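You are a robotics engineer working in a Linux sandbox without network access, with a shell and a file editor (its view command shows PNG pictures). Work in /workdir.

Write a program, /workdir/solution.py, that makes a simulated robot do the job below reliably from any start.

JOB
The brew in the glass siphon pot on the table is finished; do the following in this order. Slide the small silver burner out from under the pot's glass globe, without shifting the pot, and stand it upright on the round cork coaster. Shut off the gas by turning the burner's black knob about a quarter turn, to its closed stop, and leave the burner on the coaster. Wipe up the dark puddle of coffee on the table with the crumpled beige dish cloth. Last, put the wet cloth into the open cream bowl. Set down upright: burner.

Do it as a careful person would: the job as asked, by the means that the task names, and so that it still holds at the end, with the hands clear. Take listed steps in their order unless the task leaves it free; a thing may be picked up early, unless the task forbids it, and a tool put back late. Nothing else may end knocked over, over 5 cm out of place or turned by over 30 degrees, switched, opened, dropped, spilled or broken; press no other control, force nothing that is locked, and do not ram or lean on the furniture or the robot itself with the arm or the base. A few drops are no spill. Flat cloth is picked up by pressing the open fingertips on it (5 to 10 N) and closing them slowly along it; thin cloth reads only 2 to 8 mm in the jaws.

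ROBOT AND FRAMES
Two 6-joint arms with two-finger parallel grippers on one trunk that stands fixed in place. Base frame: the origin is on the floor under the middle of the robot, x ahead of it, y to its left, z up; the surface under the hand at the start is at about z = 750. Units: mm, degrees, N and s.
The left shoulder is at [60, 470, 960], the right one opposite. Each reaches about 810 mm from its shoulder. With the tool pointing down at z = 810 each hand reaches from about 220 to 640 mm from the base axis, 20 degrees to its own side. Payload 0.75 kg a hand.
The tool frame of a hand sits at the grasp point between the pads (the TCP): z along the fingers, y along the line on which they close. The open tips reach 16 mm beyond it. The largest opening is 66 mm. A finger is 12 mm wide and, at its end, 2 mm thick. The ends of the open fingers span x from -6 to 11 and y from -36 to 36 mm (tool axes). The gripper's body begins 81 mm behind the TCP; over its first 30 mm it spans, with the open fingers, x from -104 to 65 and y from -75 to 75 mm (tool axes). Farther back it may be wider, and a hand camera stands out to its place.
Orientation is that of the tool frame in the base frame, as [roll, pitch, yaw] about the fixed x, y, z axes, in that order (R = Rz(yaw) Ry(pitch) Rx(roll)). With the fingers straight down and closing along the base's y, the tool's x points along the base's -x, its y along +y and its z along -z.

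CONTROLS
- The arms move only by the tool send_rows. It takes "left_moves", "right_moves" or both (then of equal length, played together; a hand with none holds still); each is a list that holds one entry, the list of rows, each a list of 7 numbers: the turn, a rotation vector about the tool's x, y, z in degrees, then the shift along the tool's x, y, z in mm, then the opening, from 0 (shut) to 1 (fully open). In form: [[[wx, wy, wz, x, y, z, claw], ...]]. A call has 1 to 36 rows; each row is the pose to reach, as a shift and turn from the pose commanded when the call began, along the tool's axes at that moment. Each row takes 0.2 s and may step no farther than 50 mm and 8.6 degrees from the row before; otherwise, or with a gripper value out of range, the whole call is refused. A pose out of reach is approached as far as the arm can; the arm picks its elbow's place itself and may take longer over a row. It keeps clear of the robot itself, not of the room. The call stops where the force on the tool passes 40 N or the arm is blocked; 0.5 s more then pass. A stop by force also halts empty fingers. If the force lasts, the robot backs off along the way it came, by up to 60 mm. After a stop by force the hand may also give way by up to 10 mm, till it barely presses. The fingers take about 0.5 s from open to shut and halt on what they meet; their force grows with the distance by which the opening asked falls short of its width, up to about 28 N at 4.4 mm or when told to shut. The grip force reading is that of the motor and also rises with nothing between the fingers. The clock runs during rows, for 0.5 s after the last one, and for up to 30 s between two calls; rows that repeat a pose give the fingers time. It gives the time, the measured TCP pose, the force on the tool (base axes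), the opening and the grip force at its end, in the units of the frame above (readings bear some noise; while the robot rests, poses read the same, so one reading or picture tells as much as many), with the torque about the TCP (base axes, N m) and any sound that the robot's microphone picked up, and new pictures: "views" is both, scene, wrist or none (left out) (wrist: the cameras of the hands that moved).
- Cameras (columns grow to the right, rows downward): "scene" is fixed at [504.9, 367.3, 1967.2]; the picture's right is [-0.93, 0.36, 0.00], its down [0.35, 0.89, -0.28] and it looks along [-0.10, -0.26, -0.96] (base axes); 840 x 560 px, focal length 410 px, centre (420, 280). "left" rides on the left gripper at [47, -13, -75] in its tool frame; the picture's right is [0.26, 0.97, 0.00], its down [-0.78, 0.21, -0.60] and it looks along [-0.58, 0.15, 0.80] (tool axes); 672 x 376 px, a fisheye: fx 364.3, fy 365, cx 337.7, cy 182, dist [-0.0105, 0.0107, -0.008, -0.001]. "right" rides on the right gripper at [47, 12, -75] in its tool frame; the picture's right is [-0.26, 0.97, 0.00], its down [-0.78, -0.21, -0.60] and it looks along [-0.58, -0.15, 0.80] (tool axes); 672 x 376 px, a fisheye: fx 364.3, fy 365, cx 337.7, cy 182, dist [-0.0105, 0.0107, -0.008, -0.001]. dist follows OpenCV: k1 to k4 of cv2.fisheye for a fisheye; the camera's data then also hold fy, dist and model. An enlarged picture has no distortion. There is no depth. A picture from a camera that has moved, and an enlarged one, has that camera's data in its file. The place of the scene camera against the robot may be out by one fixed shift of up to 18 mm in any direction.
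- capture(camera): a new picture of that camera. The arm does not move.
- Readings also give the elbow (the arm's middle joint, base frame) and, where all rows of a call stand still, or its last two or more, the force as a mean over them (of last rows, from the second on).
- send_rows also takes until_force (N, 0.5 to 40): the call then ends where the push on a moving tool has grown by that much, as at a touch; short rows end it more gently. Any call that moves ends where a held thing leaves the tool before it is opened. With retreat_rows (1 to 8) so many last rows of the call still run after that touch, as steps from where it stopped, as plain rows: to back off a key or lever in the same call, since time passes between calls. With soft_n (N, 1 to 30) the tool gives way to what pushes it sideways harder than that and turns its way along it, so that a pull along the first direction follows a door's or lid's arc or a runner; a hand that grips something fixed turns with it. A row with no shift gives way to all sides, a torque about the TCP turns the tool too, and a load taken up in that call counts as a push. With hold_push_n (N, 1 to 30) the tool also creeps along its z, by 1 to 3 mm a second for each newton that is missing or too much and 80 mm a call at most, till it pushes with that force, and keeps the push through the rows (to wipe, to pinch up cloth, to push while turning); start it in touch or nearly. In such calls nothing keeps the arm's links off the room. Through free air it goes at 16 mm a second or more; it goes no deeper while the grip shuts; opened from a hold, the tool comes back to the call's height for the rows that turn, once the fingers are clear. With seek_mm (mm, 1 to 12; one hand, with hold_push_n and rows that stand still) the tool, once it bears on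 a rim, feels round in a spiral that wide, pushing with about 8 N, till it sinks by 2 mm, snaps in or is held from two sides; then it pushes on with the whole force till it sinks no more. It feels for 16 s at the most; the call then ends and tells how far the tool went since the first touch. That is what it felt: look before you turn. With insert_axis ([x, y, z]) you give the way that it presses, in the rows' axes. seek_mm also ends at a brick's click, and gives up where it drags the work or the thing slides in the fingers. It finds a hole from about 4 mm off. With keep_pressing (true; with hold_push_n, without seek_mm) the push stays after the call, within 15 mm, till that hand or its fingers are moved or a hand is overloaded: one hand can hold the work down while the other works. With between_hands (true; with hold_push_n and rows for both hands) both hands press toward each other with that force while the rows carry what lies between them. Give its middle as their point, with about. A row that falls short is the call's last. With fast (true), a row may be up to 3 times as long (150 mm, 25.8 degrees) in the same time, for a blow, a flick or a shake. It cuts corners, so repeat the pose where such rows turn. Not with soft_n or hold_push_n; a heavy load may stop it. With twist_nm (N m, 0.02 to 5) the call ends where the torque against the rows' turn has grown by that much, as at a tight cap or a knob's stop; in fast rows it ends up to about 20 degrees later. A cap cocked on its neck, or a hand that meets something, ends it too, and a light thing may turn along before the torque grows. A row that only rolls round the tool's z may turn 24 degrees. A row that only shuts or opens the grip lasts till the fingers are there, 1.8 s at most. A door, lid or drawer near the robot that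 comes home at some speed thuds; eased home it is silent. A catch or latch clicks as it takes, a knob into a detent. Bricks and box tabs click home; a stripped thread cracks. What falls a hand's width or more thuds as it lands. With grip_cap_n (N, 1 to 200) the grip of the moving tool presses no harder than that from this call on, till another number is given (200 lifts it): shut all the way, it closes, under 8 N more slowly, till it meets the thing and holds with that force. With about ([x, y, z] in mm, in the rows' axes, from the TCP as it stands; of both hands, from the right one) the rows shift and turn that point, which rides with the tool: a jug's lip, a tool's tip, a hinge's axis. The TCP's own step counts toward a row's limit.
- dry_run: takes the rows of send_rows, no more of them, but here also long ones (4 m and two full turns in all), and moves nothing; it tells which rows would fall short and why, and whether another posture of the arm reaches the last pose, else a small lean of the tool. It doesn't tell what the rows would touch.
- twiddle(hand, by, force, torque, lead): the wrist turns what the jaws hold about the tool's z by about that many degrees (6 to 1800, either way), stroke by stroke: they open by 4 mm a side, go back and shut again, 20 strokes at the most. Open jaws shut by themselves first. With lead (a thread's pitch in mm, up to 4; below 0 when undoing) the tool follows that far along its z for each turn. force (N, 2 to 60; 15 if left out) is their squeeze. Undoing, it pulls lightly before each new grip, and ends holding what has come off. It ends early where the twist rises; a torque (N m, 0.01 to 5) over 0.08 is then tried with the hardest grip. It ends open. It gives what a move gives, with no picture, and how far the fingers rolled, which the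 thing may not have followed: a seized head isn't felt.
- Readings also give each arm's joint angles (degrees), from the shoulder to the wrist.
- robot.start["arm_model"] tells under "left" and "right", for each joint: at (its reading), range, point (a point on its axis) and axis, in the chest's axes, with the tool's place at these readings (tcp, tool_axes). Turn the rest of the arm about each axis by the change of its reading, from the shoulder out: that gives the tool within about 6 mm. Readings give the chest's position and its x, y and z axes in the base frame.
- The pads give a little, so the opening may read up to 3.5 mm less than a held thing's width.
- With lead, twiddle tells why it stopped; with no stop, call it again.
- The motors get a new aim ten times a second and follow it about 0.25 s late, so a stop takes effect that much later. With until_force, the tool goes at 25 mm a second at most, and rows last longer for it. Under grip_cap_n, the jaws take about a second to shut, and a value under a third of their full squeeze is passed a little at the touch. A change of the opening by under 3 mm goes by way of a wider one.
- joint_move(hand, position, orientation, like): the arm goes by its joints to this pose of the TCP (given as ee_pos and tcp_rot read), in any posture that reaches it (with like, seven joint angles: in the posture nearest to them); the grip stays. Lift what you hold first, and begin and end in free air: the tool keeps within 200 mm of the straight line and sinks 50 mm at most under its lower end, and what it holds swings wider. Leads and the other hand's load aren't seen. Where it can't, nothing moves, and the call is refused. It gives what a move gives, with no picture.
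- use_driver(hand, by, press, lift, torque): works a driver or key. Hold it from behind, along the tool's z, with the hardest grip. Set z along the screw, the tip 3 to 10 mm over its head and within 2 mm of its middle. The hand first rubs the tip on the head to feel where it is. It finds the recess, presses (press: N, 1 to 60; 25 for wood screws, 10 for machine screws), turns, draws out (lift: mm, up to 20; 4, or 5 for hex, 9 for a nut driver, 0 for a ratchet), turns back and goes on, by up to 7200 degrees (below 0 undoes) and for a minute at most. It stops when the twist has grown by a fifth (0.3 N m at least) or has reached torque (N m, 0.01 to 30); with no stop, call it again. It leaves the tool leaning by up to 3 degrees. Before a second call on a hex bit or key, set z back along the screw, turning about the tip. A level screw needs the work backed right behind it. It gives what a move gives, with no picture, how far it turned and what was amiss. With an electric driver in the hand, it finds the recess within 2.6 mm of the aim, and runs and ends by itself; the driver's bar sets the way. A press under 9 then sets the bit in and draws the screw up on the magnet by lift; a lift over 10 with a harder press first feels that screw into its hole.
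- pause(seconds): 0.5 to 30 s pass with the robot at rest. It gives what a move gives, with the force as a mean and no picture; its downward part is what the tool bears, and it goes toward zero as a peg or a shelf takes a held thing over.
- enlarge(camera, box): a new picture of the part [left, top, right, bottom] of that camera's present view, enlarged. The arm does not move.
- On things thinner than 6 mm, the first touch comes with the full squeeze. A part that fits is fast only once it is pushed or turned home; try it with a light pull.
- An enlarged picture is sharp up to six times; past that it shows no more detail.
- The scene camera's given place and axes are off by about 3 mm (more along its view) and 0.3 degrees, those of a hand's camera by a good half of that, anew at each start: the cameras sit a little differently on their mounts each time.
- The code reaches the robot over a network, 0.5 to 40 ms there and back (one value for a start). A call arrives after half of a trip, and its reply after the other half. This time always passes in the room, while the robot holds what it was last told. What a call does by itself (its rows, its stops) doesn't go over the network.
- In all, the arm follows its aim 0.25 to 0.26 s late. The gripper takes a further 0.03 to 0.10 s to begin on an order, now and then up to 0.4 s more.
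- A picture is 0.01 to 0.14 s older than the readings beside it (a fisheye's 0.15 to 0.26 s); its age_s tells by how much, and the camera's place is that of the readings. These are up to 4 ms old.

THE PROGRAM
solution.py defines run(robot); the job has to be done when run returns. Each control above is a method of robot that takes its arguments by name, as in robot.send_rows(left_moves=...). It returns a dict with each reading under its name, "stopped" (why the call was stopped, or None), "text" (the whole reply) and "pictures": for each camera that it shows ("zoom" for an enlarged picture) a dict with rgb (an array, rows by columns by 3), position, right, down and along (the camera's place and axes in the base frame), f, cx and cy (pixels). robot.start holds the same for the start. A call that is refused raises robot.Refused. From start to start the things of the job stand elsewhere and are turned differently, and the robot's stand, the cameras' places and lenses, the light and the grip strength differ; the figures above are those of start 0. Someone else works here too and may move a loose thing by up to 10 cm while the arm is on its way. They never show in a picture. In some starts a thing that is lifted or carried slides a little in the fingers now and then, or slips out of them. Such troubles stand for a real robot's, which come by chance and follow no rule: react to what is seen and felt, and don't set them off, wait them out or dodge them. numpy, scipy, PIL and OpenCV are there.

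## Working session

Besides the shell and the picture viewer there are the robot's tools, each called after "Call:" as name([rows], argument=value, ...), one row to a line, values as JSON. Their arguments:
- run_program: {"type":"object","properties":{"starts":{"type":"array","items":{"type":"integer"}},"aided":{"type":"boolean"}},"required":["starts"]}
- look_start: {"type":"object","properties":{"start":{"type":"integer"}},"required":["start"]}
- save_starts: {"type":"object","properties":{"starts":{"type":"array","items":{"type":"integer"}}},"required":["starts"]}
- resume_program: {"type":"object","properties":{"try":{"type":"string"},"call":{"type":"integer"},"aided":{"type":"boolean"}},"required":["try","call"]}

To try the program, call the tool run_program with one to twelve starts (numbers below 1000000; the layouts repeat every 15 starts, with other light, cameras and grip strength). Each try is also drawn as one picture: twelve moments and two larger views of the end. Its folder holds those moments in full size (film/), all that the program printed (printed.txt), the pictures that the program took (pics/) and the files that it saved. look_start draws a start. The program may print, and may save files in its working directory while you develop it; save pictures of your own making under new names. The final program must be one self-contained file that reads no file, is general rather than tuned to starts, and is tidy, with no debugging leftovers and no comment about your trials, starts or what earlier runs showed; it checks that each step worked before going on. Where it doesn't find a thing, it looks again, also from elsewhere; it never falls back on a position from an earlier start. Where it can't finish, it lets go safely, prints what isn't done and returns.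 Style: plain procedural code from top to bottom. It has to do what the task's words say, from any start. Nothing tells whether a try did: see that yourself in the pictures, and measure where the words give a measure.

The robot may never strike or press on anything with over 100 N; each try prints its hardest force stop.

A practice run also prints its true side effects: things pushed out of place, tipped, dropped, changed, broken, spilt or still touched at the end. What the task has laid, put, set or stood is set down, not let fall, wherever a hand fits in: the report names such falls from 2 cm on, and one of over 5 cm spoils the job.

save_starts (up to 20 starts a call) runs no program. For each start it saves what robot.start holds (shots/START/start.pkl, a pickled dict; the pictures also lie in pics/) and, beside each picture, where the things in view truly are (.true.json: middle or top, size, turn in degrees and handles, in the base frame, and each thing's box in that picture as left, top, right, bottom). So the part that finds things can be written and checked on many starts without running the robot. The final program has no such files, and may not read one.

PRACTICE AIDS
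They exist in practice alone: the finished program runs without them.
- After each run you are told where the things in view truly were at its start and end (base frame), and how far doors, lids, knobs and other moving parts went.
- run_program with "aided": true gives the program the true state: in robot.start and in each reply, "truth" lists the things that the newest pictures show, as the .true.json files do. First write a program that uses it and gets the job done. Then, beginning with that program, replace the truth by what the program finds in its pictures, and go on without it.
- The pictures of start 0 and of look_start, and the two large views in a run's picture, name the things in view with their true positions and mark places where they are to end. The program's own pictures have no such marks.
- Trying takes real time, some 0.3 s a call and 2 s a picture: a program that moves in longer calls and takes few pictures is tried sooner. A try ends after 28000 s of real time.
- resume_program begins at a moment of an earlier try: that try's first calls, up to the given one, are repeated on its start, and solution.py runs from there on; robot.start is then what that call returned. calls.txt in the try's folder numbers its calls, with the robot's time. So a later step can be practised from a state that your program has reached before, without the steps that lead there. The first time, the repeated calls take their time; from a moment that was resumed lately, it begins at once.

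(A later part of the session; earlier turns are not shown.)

```bash
cd /workdir; cat dev/core.py
```

```text
import numpy as np
import cv2
from scipy.ndimage import map_coordinates
from scipy.optimize import least_squares
from scipy.spatial import ConvexHull
from scipy.spatial.transform import Rotation

TABLE = 750.0
JOINTS = [0, 1, 3, 4, 5, 6]
UP = np.array([0.0, 0.0, 1.0])
SHOULDER = {"left": np.array([60.0, 470.0, 960.0]), "right": np.array([60.0, -470.0, 960.0])}
state = {}


class GiveUp(Exception):
    """The job cannot be carried on."""


# ---------------------------------------------------------------- geometry

def turn(vector):
    """Rotation matrix of a rotation vector in degrees."""
    return Rotation.from_rotvec(np.asarray(vector, float), degrees=True).as_matrix()


def turn_vector(R):
    return Rotation.from_matrix(R).as_rotvec(degrees=True)


def level(heading):
    """Horizontal unit vector."""
    return np.array([np.cos(np.radians(heading)), np.sin(np.radians(heading)), 0.0])


def heading_of(v):
    return np.degrees(np.arctan2(v[1], v[0]))


def wrap(angle):
    return (angle + 180.0) % 360.0 - 180.0


def apart(a, b):
    """Distance along the table."""
    return np.linalg.norm(np.subtract(a, b)[..., :2], axis=-1)


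def at_height(p, z):
    return np.array([p[0], p[1], z], float)


def tool_axes(heading, pitch):
    """Fingers along the heading, pitched down, closing level, with the camera underneath."""
    z = level(heading) * np.cos(np.radians(pitch)) - UP * np.sin(np.radians(pitch))
    y = level(heading + 90)
    return np.column_stack([np.cross(y, z), y, z])


# ---------------------------------------------------------------- arms

def call(name, **arguments):
    reply = getattr(state["robot"], name)(**arguments)
    if "left_ee_pos" in reply:
        state["reading"] = reply
    return reply


def reading(hand, name):
    return np.array(state["reading"][hand + "_" + name], float)


def opening(hand):
    return float(reading(hand, "opening"))


def pose(hand):
    R = Rotation.from_euler("xyz", reading(hand, "tcp_rot"), degrees=True).as_matrix()
    return reading(hand, "ee_pos"), R


def forward(hand, q):
    """Tool place and axes at these joint angles, with a point and the axis of each joint."""
    model = state["model"][hand]
    R, t, points, axes = np.eye(3), np.zeros(3), [], []
    for i in JOINTS:
        axis = np.array(model["axis"][i]) / np.linalg.norm(model["axis"][i])
        point = np.array(model["point"][i])
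        points.append(R @ point + t)
        axes.append(R @ axis)
        Q = turn(axis * (q[i] - model["at"][i]))
        t, R = t + R @ (point - Q @ point), R @ Q
    tool = Rotation.from_matrix(R @ np.array(model["tool_axes"]).T).as_matrix()
    return R @ model["tcp"] + t + state["chest"], tool, np.array(points) + state["chest"], np.array(axes)


def inverse(hand, p, R, seed):
    """Joint angles near the seed for a tool pose, and by how much (mm) they miss it."""
    q, limits = np.array(seed, float), np.array(state["model"][hand]["range"])
    for _ in range(60):
        p1, R1, points, axes = forward(hand, q)
        miss = np.r_[p - p1, 200 * np.radians(turn_vector(R @ R1.T))]
        if np.linalg.norm(miss) < 0.03:
            break
        J = np.r_[np.cross(axes, p1 - points).T, 200 * axes.T]
        step = np.degrees(np.linalg.solve(J.T @ J + 25 * np.eye(6), J.T @ miss))
        q[JOINTS] += step * min(1.0, 20 / np.abs(step).max())
        q = np.clip(q, limits[:, 0], limits[:, 1])
    return q, np.linalg.norm(miss)


def rows_to(hand, poses, grip):
    """Absolute poses as rows from the pose that was commanded last."""
    p0, R0 = state["aim"][hand]
    rows = [[*map(float, turn_vector(R0.T @ R)), *map(float, R0.T @ (p - p0)), float(grip)] for p, R in poses]
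    return {hand + "_moves": [rows]}


def can_reach(hand, p, R, grip):
    """Whether the arm gets there from where it is, with the elbow still bent and clear of the robot."""
    q, miss = inverse(hand, p, R, reading(hand, "joint angles"))
    return miss < 1 and q[3] > 42 and "fall short" not in call("dry_run", **rows_to(hand, [(p, R)], grip))["text"]


def send(hand, poses, grip=None, **options):
    """Command a row of absolute poses, and keep track of the pose commanded last. False if stopped or short."""
    if grip is not None:
        state["grip"][hand] = grip
    for first in range(0, len(poses), 36):
        part = poses[first:first + 36]
        reply = call("send_rows", **rows_to(hand, part, state["grip"][hand]), **options)
        state["aim"][hand] = part[-1]
        if reply["stopped"] or "out of reach" in reply["text"]:
            aim_anew(hand)
            return False
    return True


def aim_anew(hand):
    """Command the present pose outright, since rows that fall short leave the commanded pose unknown."""
    try:
        swing_to(hand, *pose(hand), reading(hand, "joint angles"))
    except state["robot"].Refused:
        state["aim"][hand] = pose(hand)


def set_grip(hand, grip, rows, **options):
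    return send(hand, [state["aim"][hand]] * rows, grip, **options)


def line(start, end, mm=40.0, degrees=8.0):
    (p0, R0), (p1, R1) = start, end
    w = turn_vector(R1 @ R0.T)
    n = int(max(1, np.ceil(np.linalg.norm(p1 - p0) / mm), np.ceil(np.linalg.norm(w) / degrees)))
    return [(p0 + (p1 - p0) * i / n, turn(w * i / n) @ R0) for i in range(1, n + 1)]


def friction_leads(hand, q):
    """How far (degrees) each joint's aim has to lead before it turns backward (row 0) or forward (row 1)."""
    points = forward(hand, q)[2]
    lever = np.linalg.norm((points[4] - points[1])[:2]) / 1000
    leads = np.array([[-0.2, -5.0 * lever, -0.8, -0.3, -0.3, -0.3], [0.2, -0.6 * lever, 0.15, 0.3, 0.35, 0.3]])
    return leads + state["loaded"][hand] * np.array([[0, -0.9, -0.2, 0, 0, 0], [0, -0.2, -0.1, 0, 0, 0]])


def joints(hand):
    return inverse(hand, *pose(hand), reading(hand, "joint angles"))[0]


def glide(hand, poses, grip=None, rest=1, free=True):
    """Take the tool through these poses, with each joint's aim leading by what its friction swallows.

    Moves in free air refine those leads. False if the move was stopped."""
    q = joints(hand)
    lead = (inverse(hand, *state["aim"][hand], q)[0] - q)[JOINTS]
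    settled, way, aims = q[JOINTS], np.zeros(6, int), [state["aim"][hand]]
    for k, (p, R) in enumerate(poses):
        before, (q, miss) = q, inverse(hand, p, R, q)
        if miss > 3:
            raise GiveUp("the %s arm cannot reach %s" % (hand, np.round(p)))
        moving = np.abs(q[JOINTS] - settled) > [0.05, 0.05, 0.08, 0.2, 0.12, 0.3]
        way = np.where(moving, np.sign(q[JOINTS] - settled), way)
        settled = np.where(moving, q[JOINTS], settled)
        leads = friction_leads(hand, q) + state["learnt"][hand]
        lead = np.where(way > 0, leads[1], np.where(way < 0, leads[0], lead))
        for angles in [before, q] if k == 0 else [q]:
            led = angles.copy()
            led[JOINTS] += lead
            aims += line(aims[-1], forward(hand, led)[:2], 48.0, 8.4)
    moved = send(hand, aims[1:] + aims[-1:] * rest, grip)
    if free and moved:
        short = np.clip((q - joints(hand))[JOINTS], -0.6, 0.6) * [0.7, 0.9, 0.8, 0.5, 0.6, 0.5]
        learnt = state["learnt"][hand] + np.array([way < 0, way > 0]) * short
        state["learnt"][hand] = np.clip(learnt, -1, 1)
    return moved


def steer(hand, p, R, grip=None, mm=30.0, degrees=6.0, within=None, **options):
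    """A straight move of the tool itself; with `within`, it is repeated until the tool is that near."""
    p = np.array(p, float)
    for _ in range(6):
        if not glide(hand, line(pose(hand), (p, R), mm, degrees), grip, **options):
            return False
        if within is None or np.linalg.norm(pose(hand)[0] - p) < within:
            break
    return True


def touch_down(hand, p, R, lowest, step, lag):
    """Lower the tool from p in steps until it stays `lag` farther behind than in free air. Gives its height then."""
    behind = []
    for z in np.arange(p[2], lowest, -step):
        moved = steer(hand, at_height(p, z), R, mm=step, free=False)
        behind.append(pose(hand)[0][2] - z)
        if not moved or behind[-1] > np.clip(np.median(behind[:-1] or behind), 0, 7) + lag:
            break
    return pose(hand)[0][2]


def usual_posture(hand, p, R):
    """Joint angles for a tool pose with the elbow up, and by how much (mm) they miss it."""
    waist = heading_of(p - SHOULDER[hand]) * state["model"][hand]["axis"][0][2]
    return inverse(hand, p, R, [waist, 10, 0, 110, 0, 80 if R[2, 2] < -0.8 else -40, 0])


def swing_to(hand, p, R, seed=None):
    """Go by the joints, which can also change between fingers down and fingers level."""
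    q, _ = usual_posture(hand, p, R) if seed is None else inverse(hand, p, R, seed)
    call("joint_move", hand=hand, position=[float(v) for v in p], like=[float(v) for v in q],
         orientation=[float(v) for v in Rotation.from_matrix(R).as_euler("xyz", degrees=True)])
    state["aim"][hand] = (np.array(p, float), R)


def begin(robot):
    state.update(robot=robot, reading=robot.start, model=robot.start["arm_model"],
                 chest=np.array(robot.start["chest position"], float), grip={"left": 1.0, "right": 1.0},
                 lens=dict(robot.start["pictures"]), mount={"left": np.zeros(3), "right": np.zeros(3)})
    state["aim"] = {hand: pose(hand) for hand in ("left", "right")}
    state["first pose"] = dict(state["aim"])
    state["loaded"] = {"left": False, "right": False}
    state["learnt"] = {hand: np.zeros((2, 6)) for hand in ("left", "right")}
```

```bash
cd /workdir; sed -n 1,420p dev/job.py
```

```text
# ---------------------------------------------------------------- finding things

POT_VIEWS, CLOTH_VIEWS = (20, 50, -80), (-80, 60, -60, 25)


def over(place):
    """Fingers down, for the left hand at this place."""
    return tool_axes(heading_of(place - SHOULDER["left"]), 90)


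def park_left(heading):
    p = SHOULDER["left"] + 320 * level(heading) + 100 * UP
    if np.linalg.norm(pose("left")[0] - p) > 30:
        swing_to("left", p, over(p))


def park_right():
    p = SHOULDER["right"] + 400 * level(10) + 60 * UP
    if np.linalg.norm(pose("right")[0] - p) > 30:
        swing_to("right", p, tool_axes(10, 10))


def search(name, finder, headings):
    """Look over the table, with the left arm moved to one heading after another, until the finder has an answer."""
    for heading in headings:
        park_left(heading)
        found = finder(capture("scene"))
        if found is not None:
            return found
    raise GiveUp("the %s cannot be found" % name)


def find_pot(picture):
    axis, score = chamber_in(picture)
    if score < 0.2:
        return None
    axis, yaw, score = foot_in(scene_zoom(axis + 20 * UP, 110), axis)
    return (axis, yaw) if score > 0.8 else None


def find_coaster(picture):
    place, score = coaster_in(picture, WORK_MIDDLE, WORK_HALF, 3.0)
    if score < 0.1:
        return None
    place, score = coaster_in(scene_zoom(place, 110), place, 12, 1.0)
    return place if score > 0.15 else None


def find_burner(picture, job):
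    """The burner anywhere on the table, also where the pot half hides it."""
    guesses = [burner_in(picture, WORK_MIDDLE - [50, 200, 0], 0, 300, 180)[0],
               job["pot"] + 100 * level(heading_of(job["pot"] - picture["position"]))]
    place, yaw, score = max((burner_in(scene_zoom(guess, 130), guess, 0, 50, 180) for guess in guesses), key=lambda f: f[2])
    return (place, yaw) if score > 0.36 else None


def find_bowl(picture):
    place, score = bowl_in(picture, WORK_MIDDLE, WORK_HALF, 3.0)
    return place if score > 0.25 else None


def see_burner(hand, bodies, height, far=False):
    """The bodies as the hand's camera finds them, or None. From afar, the arm may be off by several centimetres."""
    picture = close_up(hand, ball(bodies[0][1] + height * UP, 115 if far else 55))
    hidden, yaws = finger_mask(picture, hand), (-10, 0, 10) if far else (0,)
    fits = [match(picture, bodies, 63 if far else 6, hidden, yaws)]
    if far or fits[0][1] < 0.56:
        fits.append(match(picture, fits[0][0] if far else bodies, 20, hidden, yaws))
    found, quality = max(fits, key=lambda fit: fit[1])
    return found if quality > 0.44 else None


# ---------------------------------------------------------------- the burner

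HEAD = np.array([0.0, 0.0, 76.2])
# While sliding out: distance from the pot's axis and the height that the globe allows there.
WAY_OUT = [(4, 2), (9, 2.5), (16, 3.5), (30, 6), (44, 11), (60, 15), (100, 17)]
CARRY_HEIGHT = TABLE + 17
# Only a level hand fits under the globe, and only a steep one clears the robot's base short of this x.
LEVEL, STEEP, BASE_CLEAR = 8, 45, 340
# Level fingers take the head at their upper edge, so that they stay clear of the globe.
HEAD_IN_HAND = {LEVEL: np.array([-2.0, 0.0, 9.0]), STEEP: np.array([0.5, 0.0, 8.0])}
BURNER_SEEN = 0.45


def wanted_yaw(coaster):
    """The knob is to point at the left arm, but farther outward where that hand would meet the robot's base."""
    return min(heading_of(SHOULDER["left"] - coaster), 60 + max(coaster[0] - 245, 0) / 2.35) - 90


def head_pose(burner, heading, pitch, back):
    """The right hand's pose for pinching the burner's head, drawn back by some mm."""
    _, p, R = burner
    axes = Rotation.align_vectors([R[:, 2]], [UP])[0].as_matrix() @ tool_axes(heading, pitch)
    return p + R @ HEAD - back * level(heading) - axes @ HEAD_IN_HAND[pitch], axes


def leave_burner(pot):
    """Let go, and draw the right hand back from under the globe, or else up."""
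    set_grip("right", max(state["grip"]["right"], 0.65), 5)
    state["loaded"]["right"] = False
    p, R = pose("right")
    heading, pitch = heading_of(R[:, 2]), np.degrees(np.arcsin(-R[2, 2]))
    back, up = (55, 12) if apart(p, pot) < 110 else (12, 40)
    steer("right", p - back * level(heading) + up * UP, R, mm=12)
    steer("right", p - (back + 50) * level(heading) + 110 * UP, tool_axes(heading, max(15, pitch - 15)), 1.0)


def waiting_pose(place, heading, pitch):
    return place - 200 * level(heading) + 200 * UP, tool_axes(heading, 15 if pitch == LEVEL else 31)


def wire_in_way(heading, yaw):
    """Whether a finger would close on the spark wire that stands beside the burner's head."""
    ahead = wrap(heading - yaw - 90)
    return not (32 < ahead < 148 or -135 < ahead < -45)


def grasp_burner(job, heading, pitch):
    """Pinch the burner's head. Gives the burner's foot as the right arm has it, or None with the hand drawn back."""
    place, yaw = job["burner"]
    under_pot = apart(place, job["pot"]) < 3
    expected = [(parts, place, turn(UP * yaw)) for parts in ([BURNER, POT] if under_pot else [BURNER])]
    height, look = (90, 25) if pitch == LEVEL else (120, 41)
    if np.linalg.norm(pose("right")[0] - place) > 260:
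        swing_to("right", *waiting_pose(place, heading, pitch))
    else:
        aim_anew("right")
    for back, up, aside, down in ((115, 0, 0, 0), (135, 0, 10, 5), (125, 15, -10, 0)):
        steer("right", place - back * level(heading + aside) + (height + up) * UP, tool_axes(heading + aside, look + down), 1.0, rest=2)
        bodies = see_burner("right", expected, 70 if under_pot else 50, far=True)
        if bodies:
            break
    else:
        return None
    if not under_pot:
        place = at_height(bodies[0][1], place[2])
        place, yaw, score = burner_in(scene_zoom(place, 130), place, turn_vector(bodies[0][2])[2], 48, 12)
        if score > BURNER_SEEN:
            job["burner"] = place, yaw
    for back in (55, 22, 0, 0, 0):
        if not steer("right", *head_pose(bodies[0], heading, pitch, back), mm=12, within=1.2, rest=2):
            break
        bodies = see_burner("right", bodies, 75 if pitch == LEVEL else 60)
        if not bodies:
            break
        off = head_pose(bodies[0], heading, pitch, 0)[0] - pose("right")[0]
        if np.linalg.norm(off * [0.6, 0.6, 1]) < 1.6:
            set_grip("right", 0.0, 8, grip_cap_n=22)
            if 21 < opening("right") < (33 if wire_in_way(heading, job["burner"][1]) else 29):
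                return bodies[0][1]
            break
    leave_burner(job["pot"])
    return None


def holding_pose(load, foot, yaw):
    """The right hand's pose that has the held burner's foot at a place in the scene."""
    Q = turn(UP * (yaw - load["yaw"]))
    return foot + load["offset"] + Q @ load["hand"], Q @ load["axes"]


def carry_burner(load, foot, yaw, **options):
    """False if the move was stopped, or if the burner has left the fingers."""
    return steer("right", *holding_pose(load, foot, yaw), **options) and opening("right") > 8


def held_burner(load):
    """Foot and yaw of the burner in the scene, as long as it sits in the right hand."""
    p, R = pose("right")
    turned = turn_vector(R @ load["axes"].T)[2]
    return p - turn(UP * turned) @ load["hand"] - load["offset"], load["yaw"] + turned


def slide_out(load, job):
    """Draw the burner out through the open side of the pot's foot, lower if it drags; elsewhere, just lift it."""
    foot, yaw = held_burner(load)
    if apart(foot, job["pot"]) > 90:
        return carry_burner(load, at_height(foot, CARRY_HEIGHT), yaw, mm=4)
    out, lower = -level(job["pot yaw"]), 0
    for distance, height in WAY_OUT:
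        if distance > (foot - job["pot"]) @ out + 2:
            place = job["pot"] + distance * out + max(height - lower, -1) * UP
            if not carry_burner(load, place, yaw, mm=4):
                return False
            if apart(held_burner(load)[0], place) > 4:
                lower += 2.5
    return True


def bring_aside(load, job):
    """Carry the burner to a free spot, turned so that a steep hand can take it anew beside its spark wire."""
    spots = [job["pot"] - 152 * level(job["pot yaw"] + aside) for aside in (25, 40, 10, -5, -20, -35)]
    spot = max(spots, key=lambda spot: min(apart(spot, job["coaster"]), 100))
    yaw = np.clip(-22, load["yaw"] - 22, load["yaw"] + 22)
    return carry_burner(load, at_height(spot, CARRY_HEIGHT), yaw, mm=10, degrees=3, rest=2)


def room_needed(load, coaster, yaw):
    """How far beyond the coaster's middle the burner has to stand for the hands to clear the robot's base."""
    for out in range(4 if coaster[0] < 250 else 0, 20 if coaster[0] < BASE_CLEAR else 1, 3):
        if can_reach("right", *holding_pose(load, at_height(coaster, TABLE - 8) + [out - 4, 0, 0], yaw), 0.65):
            break
    return np.array([out, 0.0, 0.0])


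def bring_over_coaster(load, job):
    """Carry the burner low to the coaster and centre it there by the scene camera."""
    yaw = load["yaw"] + np.clip(wrap(wanted_yaw(job["coaster"]) - load["yaw"]), -45, 45)
    for attempt in range(6):
        job["room"] = room_needed(load, job["coaster"], yaw)
        if not carry_burner(load, at_height(job["coaster"] + job["room"], CARRY_HEIGHT), yaw, mm=15, degrees=3, within=2, rest=2):
            return False
        foot = held_burner(load)[0]
        picture = scene_zoom(job["coaster"], 110)
        burner, seen_yaw, score = burner_in(picture, foot, yaw, 27)
        askew = wrap(seen_yaw - yaw) if score > BURNER_SEEN else 0.0
        if score > BURNER_SEEN:
            load["offset"] = load["offset"] + at_height(foot - burner, 0)
            load["yaw"] += askew
        coaster, score = coaster_in(picture, job["coaster"], 30, 1.0, inner=42)
        if score > 0.12:
            job["coaster"] = coaster
        else:
            glance_at_coaster(job)
        if apart(held_burner(load)[0], job["coaster"] + job["room"]) < 3.5 + attempt and abs(askew) < 5 + 2 * attempt:
            break
    return True


def glance_at_coaster(job):
    """Follow the coaster if it has been moved, as far as the arms let it show."""
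    coaster, score = coaster_in(capture("scene"), job["coaster"], 120, 2.0)
    if score > 0.15:
        job["coaster"] = coaster


def way_merit(job, heading, pitch):
    """How good a way to the burner is: clear of the pot and the wire, within reach, and fit for the coaster's place."""
    place, yaw = job["burner"]
    ahead, beside = (job["pot"] - place) @ np.column_stack([level(heading), level(heading + 90)])
    clearance = np.hypot(max(ahead - 20, 0), max(abs(beside) - np.interp(ahead, [-50, 20], [75, 36]), 0)) - 50
    poses = waiting_pose(place, heading, pitch), head_pose((BURNER, place, np.eye(3)), heading, pitch, 0)
    within_reach = all(miss < 1 and q[3] > 35 for q, miss in (usual_posture("right", *target) for target in poses))
    fit = (pitch == LEVEL) == (job["coaster"][0] > BASE_CLEAR)
    return min(clearance, 20) - 12 * wire_in_way(heading, yaw) + 100 * within_reach + 10 * fit


def way_to_pinch(job):
    """The right hand's heading and pitch for taking the burner."""
    (place, yaw), coaster = job["burner"], job["coaster"]
    radial = heading_of(place - SHOULDER["right"])
    if apart(place, job["pot"]) < 90:
        return job["pot yaw"] + np.clip(wrap(radial - 10 - job["pot yaw"]), -35, 35), LEVEL
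    best = heading_of(coaster - SHOULDER["right"]) + 45 - wrap(wanted_yaw(coaster) - yaw)
    ways = [(radial + more, STEEP) for more in (np.clip(best - radial, 42, 56), 42, 56, 68, 28)]
    ways += [(radial - less, LEVEL) for less in (10, 30, 50) if place[0] > BASE_CLEAR]
    return max(ways, key=lambda way: way_merit(job, *way))


def move_burner(job):
    """Take the burner once, and stand it on the coaster or, where that needs a steep hand, on the way there."""
    heading, pitch = way_to_pinch(job)
    foot = grasp_burner(job, heading, pitch)
    if foot is None:
        return
    (p, R), (place, yaw) = pose("right"), job["burner"]
    load = {"hand": p - foot, "axes": R, "yaw": yaw, "offset": foot - place}
    state["loaded"]["right"] = True
    if slide_out(load, job):
        glance_at_coaster(job)
        if pitch == LEVEL and job["coaster"][0] < BASE_CLEAR:
            bring_aside(load, job)
        else:
            bring_over_coaster(load, job)
    job["burner"] = held_burner(load)
    if opening("right") > 8:
        p, R = pose("right")
        touch_down("right", p - 3 * UP, R, p[2] - 32, 2.5, 3.0)
    leave_burner(job["pot"])


def locate_burner(job):
    """Note where the burner now stands, and make sure of the coaster if the burner should be on it."""
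    place, yaw = job["burner"]
    place = at_height(place, COASTER_TOP if apart(place, job["coaster"]) < 60 else TABLE)
    picture = scene_zoom(place, 110)
    found, found_yaw, score = burner_in(picture, place, yaw, 36)
    if score < 0.6:
        park_right()
        picture = scene_zoom(place, 200)
        found, found_yaw, score = burner_in(picture, place, yaw, 125, 180)
    if score > BURNER_SEEN and apart(found, job["pot"]) > 12:
        job["burner"] = found, found_yaw
    elif apart(place, job["pot"]) < 90:
        job["pot"], job["pot yaw"] = search("pot", find_pot, POT_VIEWS)
        job["burner"] = (job["pot"], job["pot yaw"]) if apart(place, job["pot"]) < 12 else (place, yaw)
    else:
        job["burner"] = search("upright burner", lambda picture: find_burner(picture, job), POT_VIEWS)
    coaster, score = coaster_in(picture, job["burner"][0], 30, 1.0, inner=42)
    if score > 0.12:
        job["coaster"] = coaster
    elif apart(job["burner"][0], job["coaster"]) < 60:
        park_right()
        job["coaster"] = search("coaster", find_coaster, POT_VIEWS)


def burner_to_coaster(job, mm, degrees):
    """Move the burner until it is seen upright that near to the coaster's middle and to the wanted yaw."""
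    for _ in range(9):
        place, yaw = job["burner"]
        off = min(apart(place, [job["coaster"], job["coaster"] + job["room"]]))
        if off < mm and abs(wrap(yaw - wanted_yaw(job["coaster"]))) < degrees:
            park_right()
            return
        if off < 22:
            mm, degrees = min(mm + 5, 22), degrees + 4
        move_burner(job)
        locate_burner(job)
    raise GiveUp("the burner does not get onto the coaster")


# ---------------------------------------------------------------- the knob

KNOB_IN_HAND = np.array([3.0, 0.0, 12.5])
KNOB_READY = SHOULDER["left"] + 420 * level(-70) + 20 * UP, tool_axes(-70, 10)


def knob_pose(burner, back, roll):
    """The left hand's pose for pinching the knob, drawn back by some mm and rolled about the knob's axis."""
    _, p, R = burner
    axes = R @ turn([0, -roll, 0]) @ tool_axes(-90, 25)
    return p + R @ [0, 38.8 + back, 39 + 0.4 * back] - axes @ KNOB_IN_HAND, axes


def reach_for_knob(job):
    """Bring the left hand before the knob. Gives the burner as that hand's camera finds it, or None."""
    expected = (BURNER, job["burner"][0], turn(UP * job["burner"][1]))
    swing_to("left", *KNOB_READY)
    p, R = knob_pose(expected, 110, 0)
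    steer("left", at_height(p, 930), R)
    for back, roll in ((110, 0), (125, 10)):
        steer("left", *knob_pose(expected, back, roll), 1.0, rest=2)
        bodies = see_burner("left", [expected], 45, far=True)
        if bodies:
            return bodies[0]
    return None


def see_knob(burner):
    """The burner as the left camera finds it from close by, and its knob's angle; None if either stays unclear."""
    for back, roll in ((35, 0), (48, 12), (42, -12)):
        steer("left", *knob_pose(burner, back, roll), 0.8, mm=15, rest=2)
        bodies = see_burner("left", [burner], 45)
        if bodies:
            _, p, R = burner = bodies[0]
            angle, score = knob_angle(close_up("left", ball(p + R @ [0, 45, 39], 20)), burner)
            if score > 0.42:
                return burner, angle
    return None, None


def stroke_rolls(burner, stroke):
    """The first and last roll of a stroke, shifted or cut to what the arm can reach beside the robot's base."""
    poses = {roll: knob_pose(burner, 0, roll) for roll in range(-35, 36, 7)}
    free = [roll for roll, (p, R) in poses.items() if can_reach("left", p - [5, 0, 0], R, 0.55)]
    if len(free) < 3:
        raise GiveUp("the knob is out of the left hand's reach")
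    first = max(free[0], min(-stroke / 2, free[-1] - stroke))
    return first, min(first + stroke, free[-1])


def turn_knob(burner, first, last, force):
    """One stroke toward the closed stop. The grip is light, so that it slips at the stop. Gives the burner or None."""
    for back in (15, 0, 0, 0):
        if not steer("left", *knob_pose(burner, back, first), 0.55, mm=12, within=1.2, rest=2):
            return None
        bodies = see_burner("left", [burner], 45)
        if not bodies:
            return None
        burner = bodies[0]
        if np.linalg.norm(knob_pose(burner, 0, first)[0] - pose("left")[0]) < 2.3:
            set_grip("left", 0.0, 7, grip_cap_n=force)
            if 12 < opening("left") < 20:
                for rolls in np.linspace(first, last, 15)[1:].reshape(2, 7):
                    if not glide("left", [knob_pose(burner, 0, roll) for roll in rolls]):
                        break
            set_grip("left", 0.55, 5)
            steer("left", *knob_pose(burner, 15, last - 4), mm=10)
            return burner
    return None


def close_knob(burner):
    """Turn the knob until a stroke has run past its stop and its blade is seen upright. False if that fails."""
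    force, aimed = 5, None
    for _ in range(10):
        burner, angle = see_knob(burner)
        if burner is None:
            return False
        if aimed is not None and aimed < -8 and angle < 6:
            return True
        if aimed is not None and angle > max(aimed, 0) + 15:
            force = min(force + 3, 14)
        first, last = stroke_rolls(burner, min(max(angle, 0) + 18, 56))
        burner, aimed = turn_knob(burner, first, last, force), angle - (last - first)
        if burner is None:
            return False
    return False


def shut_gas(job):
    """Close the knob, and see to it that the burner stands on the coaster before each go and afterwards."""
    for _ in range(5):
        burner = reach_for_knob(job)
        shut = burner is not None and close_knob(burner)
        p, R = pose("left")
        heading = heading_of(R[:, 2])
```

```bash
cd /workdir; sed -n 420,650p dev/job.py
```

```text
        heading = heading_of(R[:, 2])
        steer("left", at_height(p - (55 if p[2] < 835 else 0) * level(heading), 880), tool_axes(heading, 25))
        steer("left", *KNOB_READY)
        park_left(-80)
        locate_burner(job)
        burner_to_coaster(job, 14, 180 if shut else 12)
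        if shut:
            return
    raise GiveUp("the knob does not get to its stop")


# ---------------------------------------------------------------- the cloth

CLOTH_HEIGHT = TABLE + 360


def left_to(place, z, **options):
    """Take the left hand, fingers down, to a height over a place. False if it was stopped."""
    return steer("left", at_height(place, z), over(place), **options)


def carry_cloth(place, z, **options):
    return left_to(place, z, **{"mm": 22, **options}) and opening("left") > 1.5


def measure_offset(puddle):
    """How far the left arm's places lie from the scene camera's, from the puddle as both see it."""
    middle = puddle.mean(axis=0)
    for back, z in ((70, 860), (90, 900)):
        left_to(middle - back * level(heading_of(middle - SHOULDER["left"])), z, rest=2)
        shift, fit = patch_shift("left", puddle, dark, 60)
        if fit > 0.4:
            return shift
    return np.zeros(3)


def cloth_share(picture, bowl):
    """How much of the bowl's middle shows cloth."""
    places = grid_round(at_height(bowl, TABLE + 50), 45, 3.0)
    return (beige(picture, places) & (tints(picture, places)[0] < 1.12))[apart(places, bowl) < 45].mean()


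def find_cloth(picture, job):
    """The bowl, and the patch of table that the cloth covers (None if it lies in the bowl)."""
    bowl = find_bowl(picture)
    if bowl is None or arm_cover(picture, grid_round(bowl, 35, 10.0)).any():
        return None
    patch = cloth_in(picture, [(bowl, BOWL_SHAPE), (job["pot"], POT_SHAPE), (job["coaster"], COASTER_SHAPE)])
    if cloth_share(picture, bowl) > 0.5 and (patch is None or apart(patch, bowl).min() > 120):
        return bowl, None
    if patch is None or arm_cover(picture, patch[::7] + circle(12, 6)[:, None]).any():
        return None
    return bowl, patch


def look_for_cloth(job):
    job["bowl"], patch = search("cloth", lambda picture: find_cloth(picture, job), CLOTH_VIEWS)
    return patch


def pinch_cloth(place, start):
    """Press the open fingertips on the cloth, close them slowly and lift it."""
    touch_down("left", at_height(place, start), over(place), TABLE - 5, 5.0, 4.0)
    for grip in np.linspace(state["grip"]["left"], 0, 7)[1:]:
        set_grip("left", grip, 1, grip_cap_n=200)
    set_grip("left", 0.0, 3)
    return carry_cloth(place, 900, mm=15)


def pick_cloth(job):
    for _ in range(5):
        if pose("left")[0][2] < 970 or state["grip"]["left"] < 1:
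            left_to(pose("left")[0], max(pose("left")[0][2], 1000), grip=1.0)
        patch = look_for_cloth(job)
        if job["offset"] is None:
            job["offset"] = measure_offset(job["puddle"])
        place = job["bowl"] if patch is None else patch[apart(patch, patch.mean(axis=0)).argmin()]
        place = place + job["offset"]
        left_to(place, 930, grip=0.7 if patch is None else 1.0)
        if patch is not None:
            left_to(place, 850, rest=2)
            shift, fit = patch_shift("left", patch + job["offset"], beige, 120)
            if fit < 0.5 or np.linalg.norm(shift) > 35:
                continue
        if pinch_cloth(place, 800):
            return
    raise GiveUp("the cloth cannot be picked up")


def strokes_over(places, across):
    """A path back and forth over the places; `across` is the heading in which its lines follow each other."""
    u, v = level(across), level(across + 90)
    first, last = (places @ u).min(), (places @ u).max()
    path = []
    for k, row in enumerate(np.linspace(first - 8, last + 8, int(np.ceil((last - first + 16) / 15)) + 1)):
        along = places[np.abs(places @ u - row) < 16] @ v
        if len(along):
            path += [row * u + end * v for end in [along.min() - 16, along.max() + 16][::(-1) ** k]]
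    return path


def wipe_over(places, across):
    """Press the cloth on the middle of the places, then rub over them all. False if the cloth is lost."""
    middle = places.mean(axis=0)
    R = over(middle)
    if not (carry_cloth(middle, max(pose("left")[0][2], 900)) and carry_cloth(middle, 810)):
        return False
    z = touch_down("left", at_height(middle, 800), R, TABLE - 5, 5.0, 4.0) - 4
    set_grip("left", 0.0, 6)
    corners = [(at_height(corner, z), R) for corner in [middle] + strokes_over(places, across) + [middle]]
    poses = [step for a, b in zip(corners, corners[1:]) for step in line(a, b, 11.0)]
    for first in range(0, len(poses), 30):
        if not glide("left", poses[first:first + 30], free=False) or opening("left") < 1.5:
            return False
    return carry_cloth(middle, CLOTH_HEIGHT)


def look_at_site(job):
    """Hold the cloth aside and give what is left of the puddle; None if the cloth is lost on the way."""
    middle = job["puddle"].mean(axis=0)
    heading = heading_of(middle - SHOULDER["left"])
    for aside in (45, 65):
        if not carry_cloth(SHOULDER["left"] + 440 * level(heading + aside), CLOTH_HEIGHT, mm=30, rest=2):
            return None
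        if not arm_cover(state["lens"]["scene"], middle + circle(90, 16)).any():
            break
    return stains_in(scene_zoom(middle, 130), job["puddle"])


def wipe_puddle(job):
    """Wipe crosswise, at least twice, until the scene camera sees the site clean."""
    places, wipes = job["puddle"], 0
    for _ in range(8):
        if not 1.5 < opening("left") < 25:
            pick_cloth(job)
        left_over = wipe_over(places + job["offset"], 90 * (wipes % 2)) and look_at_site(job)
        if left_over:
            wipes += 1
            wet, stained = left_over
            if wipes > 1 and len(wet) < 10 and len(stained) < 150 * wipes ** 2:
                return
            places = np.concatenate([job["puddle"], stained])
    raise GiveUp("the puddle does not come off")


def lower_into_bowl(job):
    """Lower the cloth in a spiral, which draws its corners over the rim. False if it is lost before it is down."""
    if not carry_cloth(pose("left")[0], CLOTH_HEIGHT) or not carry_cloth(job["bowl"] + job["offset"], CLOTH_HEIGHT):
        return False
    stages = [(CLOTH_HEIGHT, 1000, 0), (1000, 920, 30), (920, 860, 24)]
    for _ in range(3):
        for top, bottom, radius in stages:
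            middle = job["bowl"] + job["offset"]
            poses = [(at_height(middle + radius * min(1, 5 * s, 5 * (1 - s)) * level(540 * s), top + (bottom - top) * s), over(middle))
                     for s in np.linspace(0, 1, 25 if radius else 7)[1:]]
            if not glide("left", poses, rest=2) or opening("left") < 1.5:
                return False
            seen, score = bowl_in(scene_zoom(job["bowl"], 190), job["bowl"], 110, 2.0)
            if score > 0.12 and apart(seen, job["bowl"]) > 12:
                job["bowl"] = seen
                if not (carry_cloth(middle, CLOTH_HEIGHT) and carry_cloth(seen + job["offset"], CLOTH_HEIGHT)):
                    return False
                break
        else:
            touch_down("left", at_height(middle, 845), over(middle), TABLE + 45, 12.0, 5.0)
            set_grip("left", 0.55, 4)
            return left_to(middle, 980, mm=15)
    return False


def cloth_to_bowl(job):
    for _ in range(4):
        if not 1.5 < opening("left") < 25:
            pick_cloth(job)
        if lower_into_bowl(job) and look_for_cloth(job) is None:
            return
    raise GiveUp("the cloth does not get into the bowl")


# ---------------------------------------------------------------- the job

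def survey():
    """Move the arms aside and find the things."""
    calibrated = {hand: calibrate_camera(hand) for hand in SHOULDER}
    park_left(20)
    park_right()
    for hand in SHOULDER:
        if not calibrated[hand]:
            calibrate_camera(hand)
    pot, yaw = search("pot", find_pot, POT_VIEWS)
    return {"pot": pot, "pot yaw": yaw, "burner": (pot, yaw), "room": np.zeros(3), "offset": None,
            "coaster": search("coaster", find_coaster, POT_VIEWS)}


def let_go():
    """Put down whatever a hand still holds, and raise both hands."""
    for hand in SHOULDER:
        p, R = pose(hand)
        if state["grip"][hand] == 0 and opening(hand) > 1.5 and (hand == "right" or R[2, 2] < -0.8):
            touch_down(hand, p, R, TABLE + (60 if hand == "right" else 20), 3.0 if hand == "right" else 15.0, 4.0)
        state["loaded"][hand] = False
        set_grip(hand, 1.0, 4)
        if pose(hand)[0][2] < 930:
            p = pose(hand)[0] - 70 * at_height(R[:, 2], 0)
            steer(hand, p + 15 * UP, R, mm=15)
            steer(hand, at_height(p, 950), R)


def run(robot):
    begin(robot)
    to_do = ["burner onto the coaster", "gas shut off", "puddle wiped up", "cloth into the bowl"]
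    try:
        job = survey()
        burner_to_coaster(job, 9, 10)
        to_do.pop(0)
        shut_gas(job)
        to_do.pop(0)
        others = [job["pot"], job["coaster"]]
        job["puddle"] = search("puddle", lambda picture: puddle_in(picture, others), CLOTH_VIEWS)
        wipe_puddle(job)
        to_do.pop(0)
        cloth_to_bowl(job)
        print("The job is done.")
    except (GiveUp, robot.Refused) as trouble:
        print("Stopping: %s. Not done: %s." % (trouble, "; ".join(to_do)))
        try:
            let_go()
        except (GiveUp, robot.Refused) as trouble:
            print("The hands could not be drawn clear: %s." % trouble)
```

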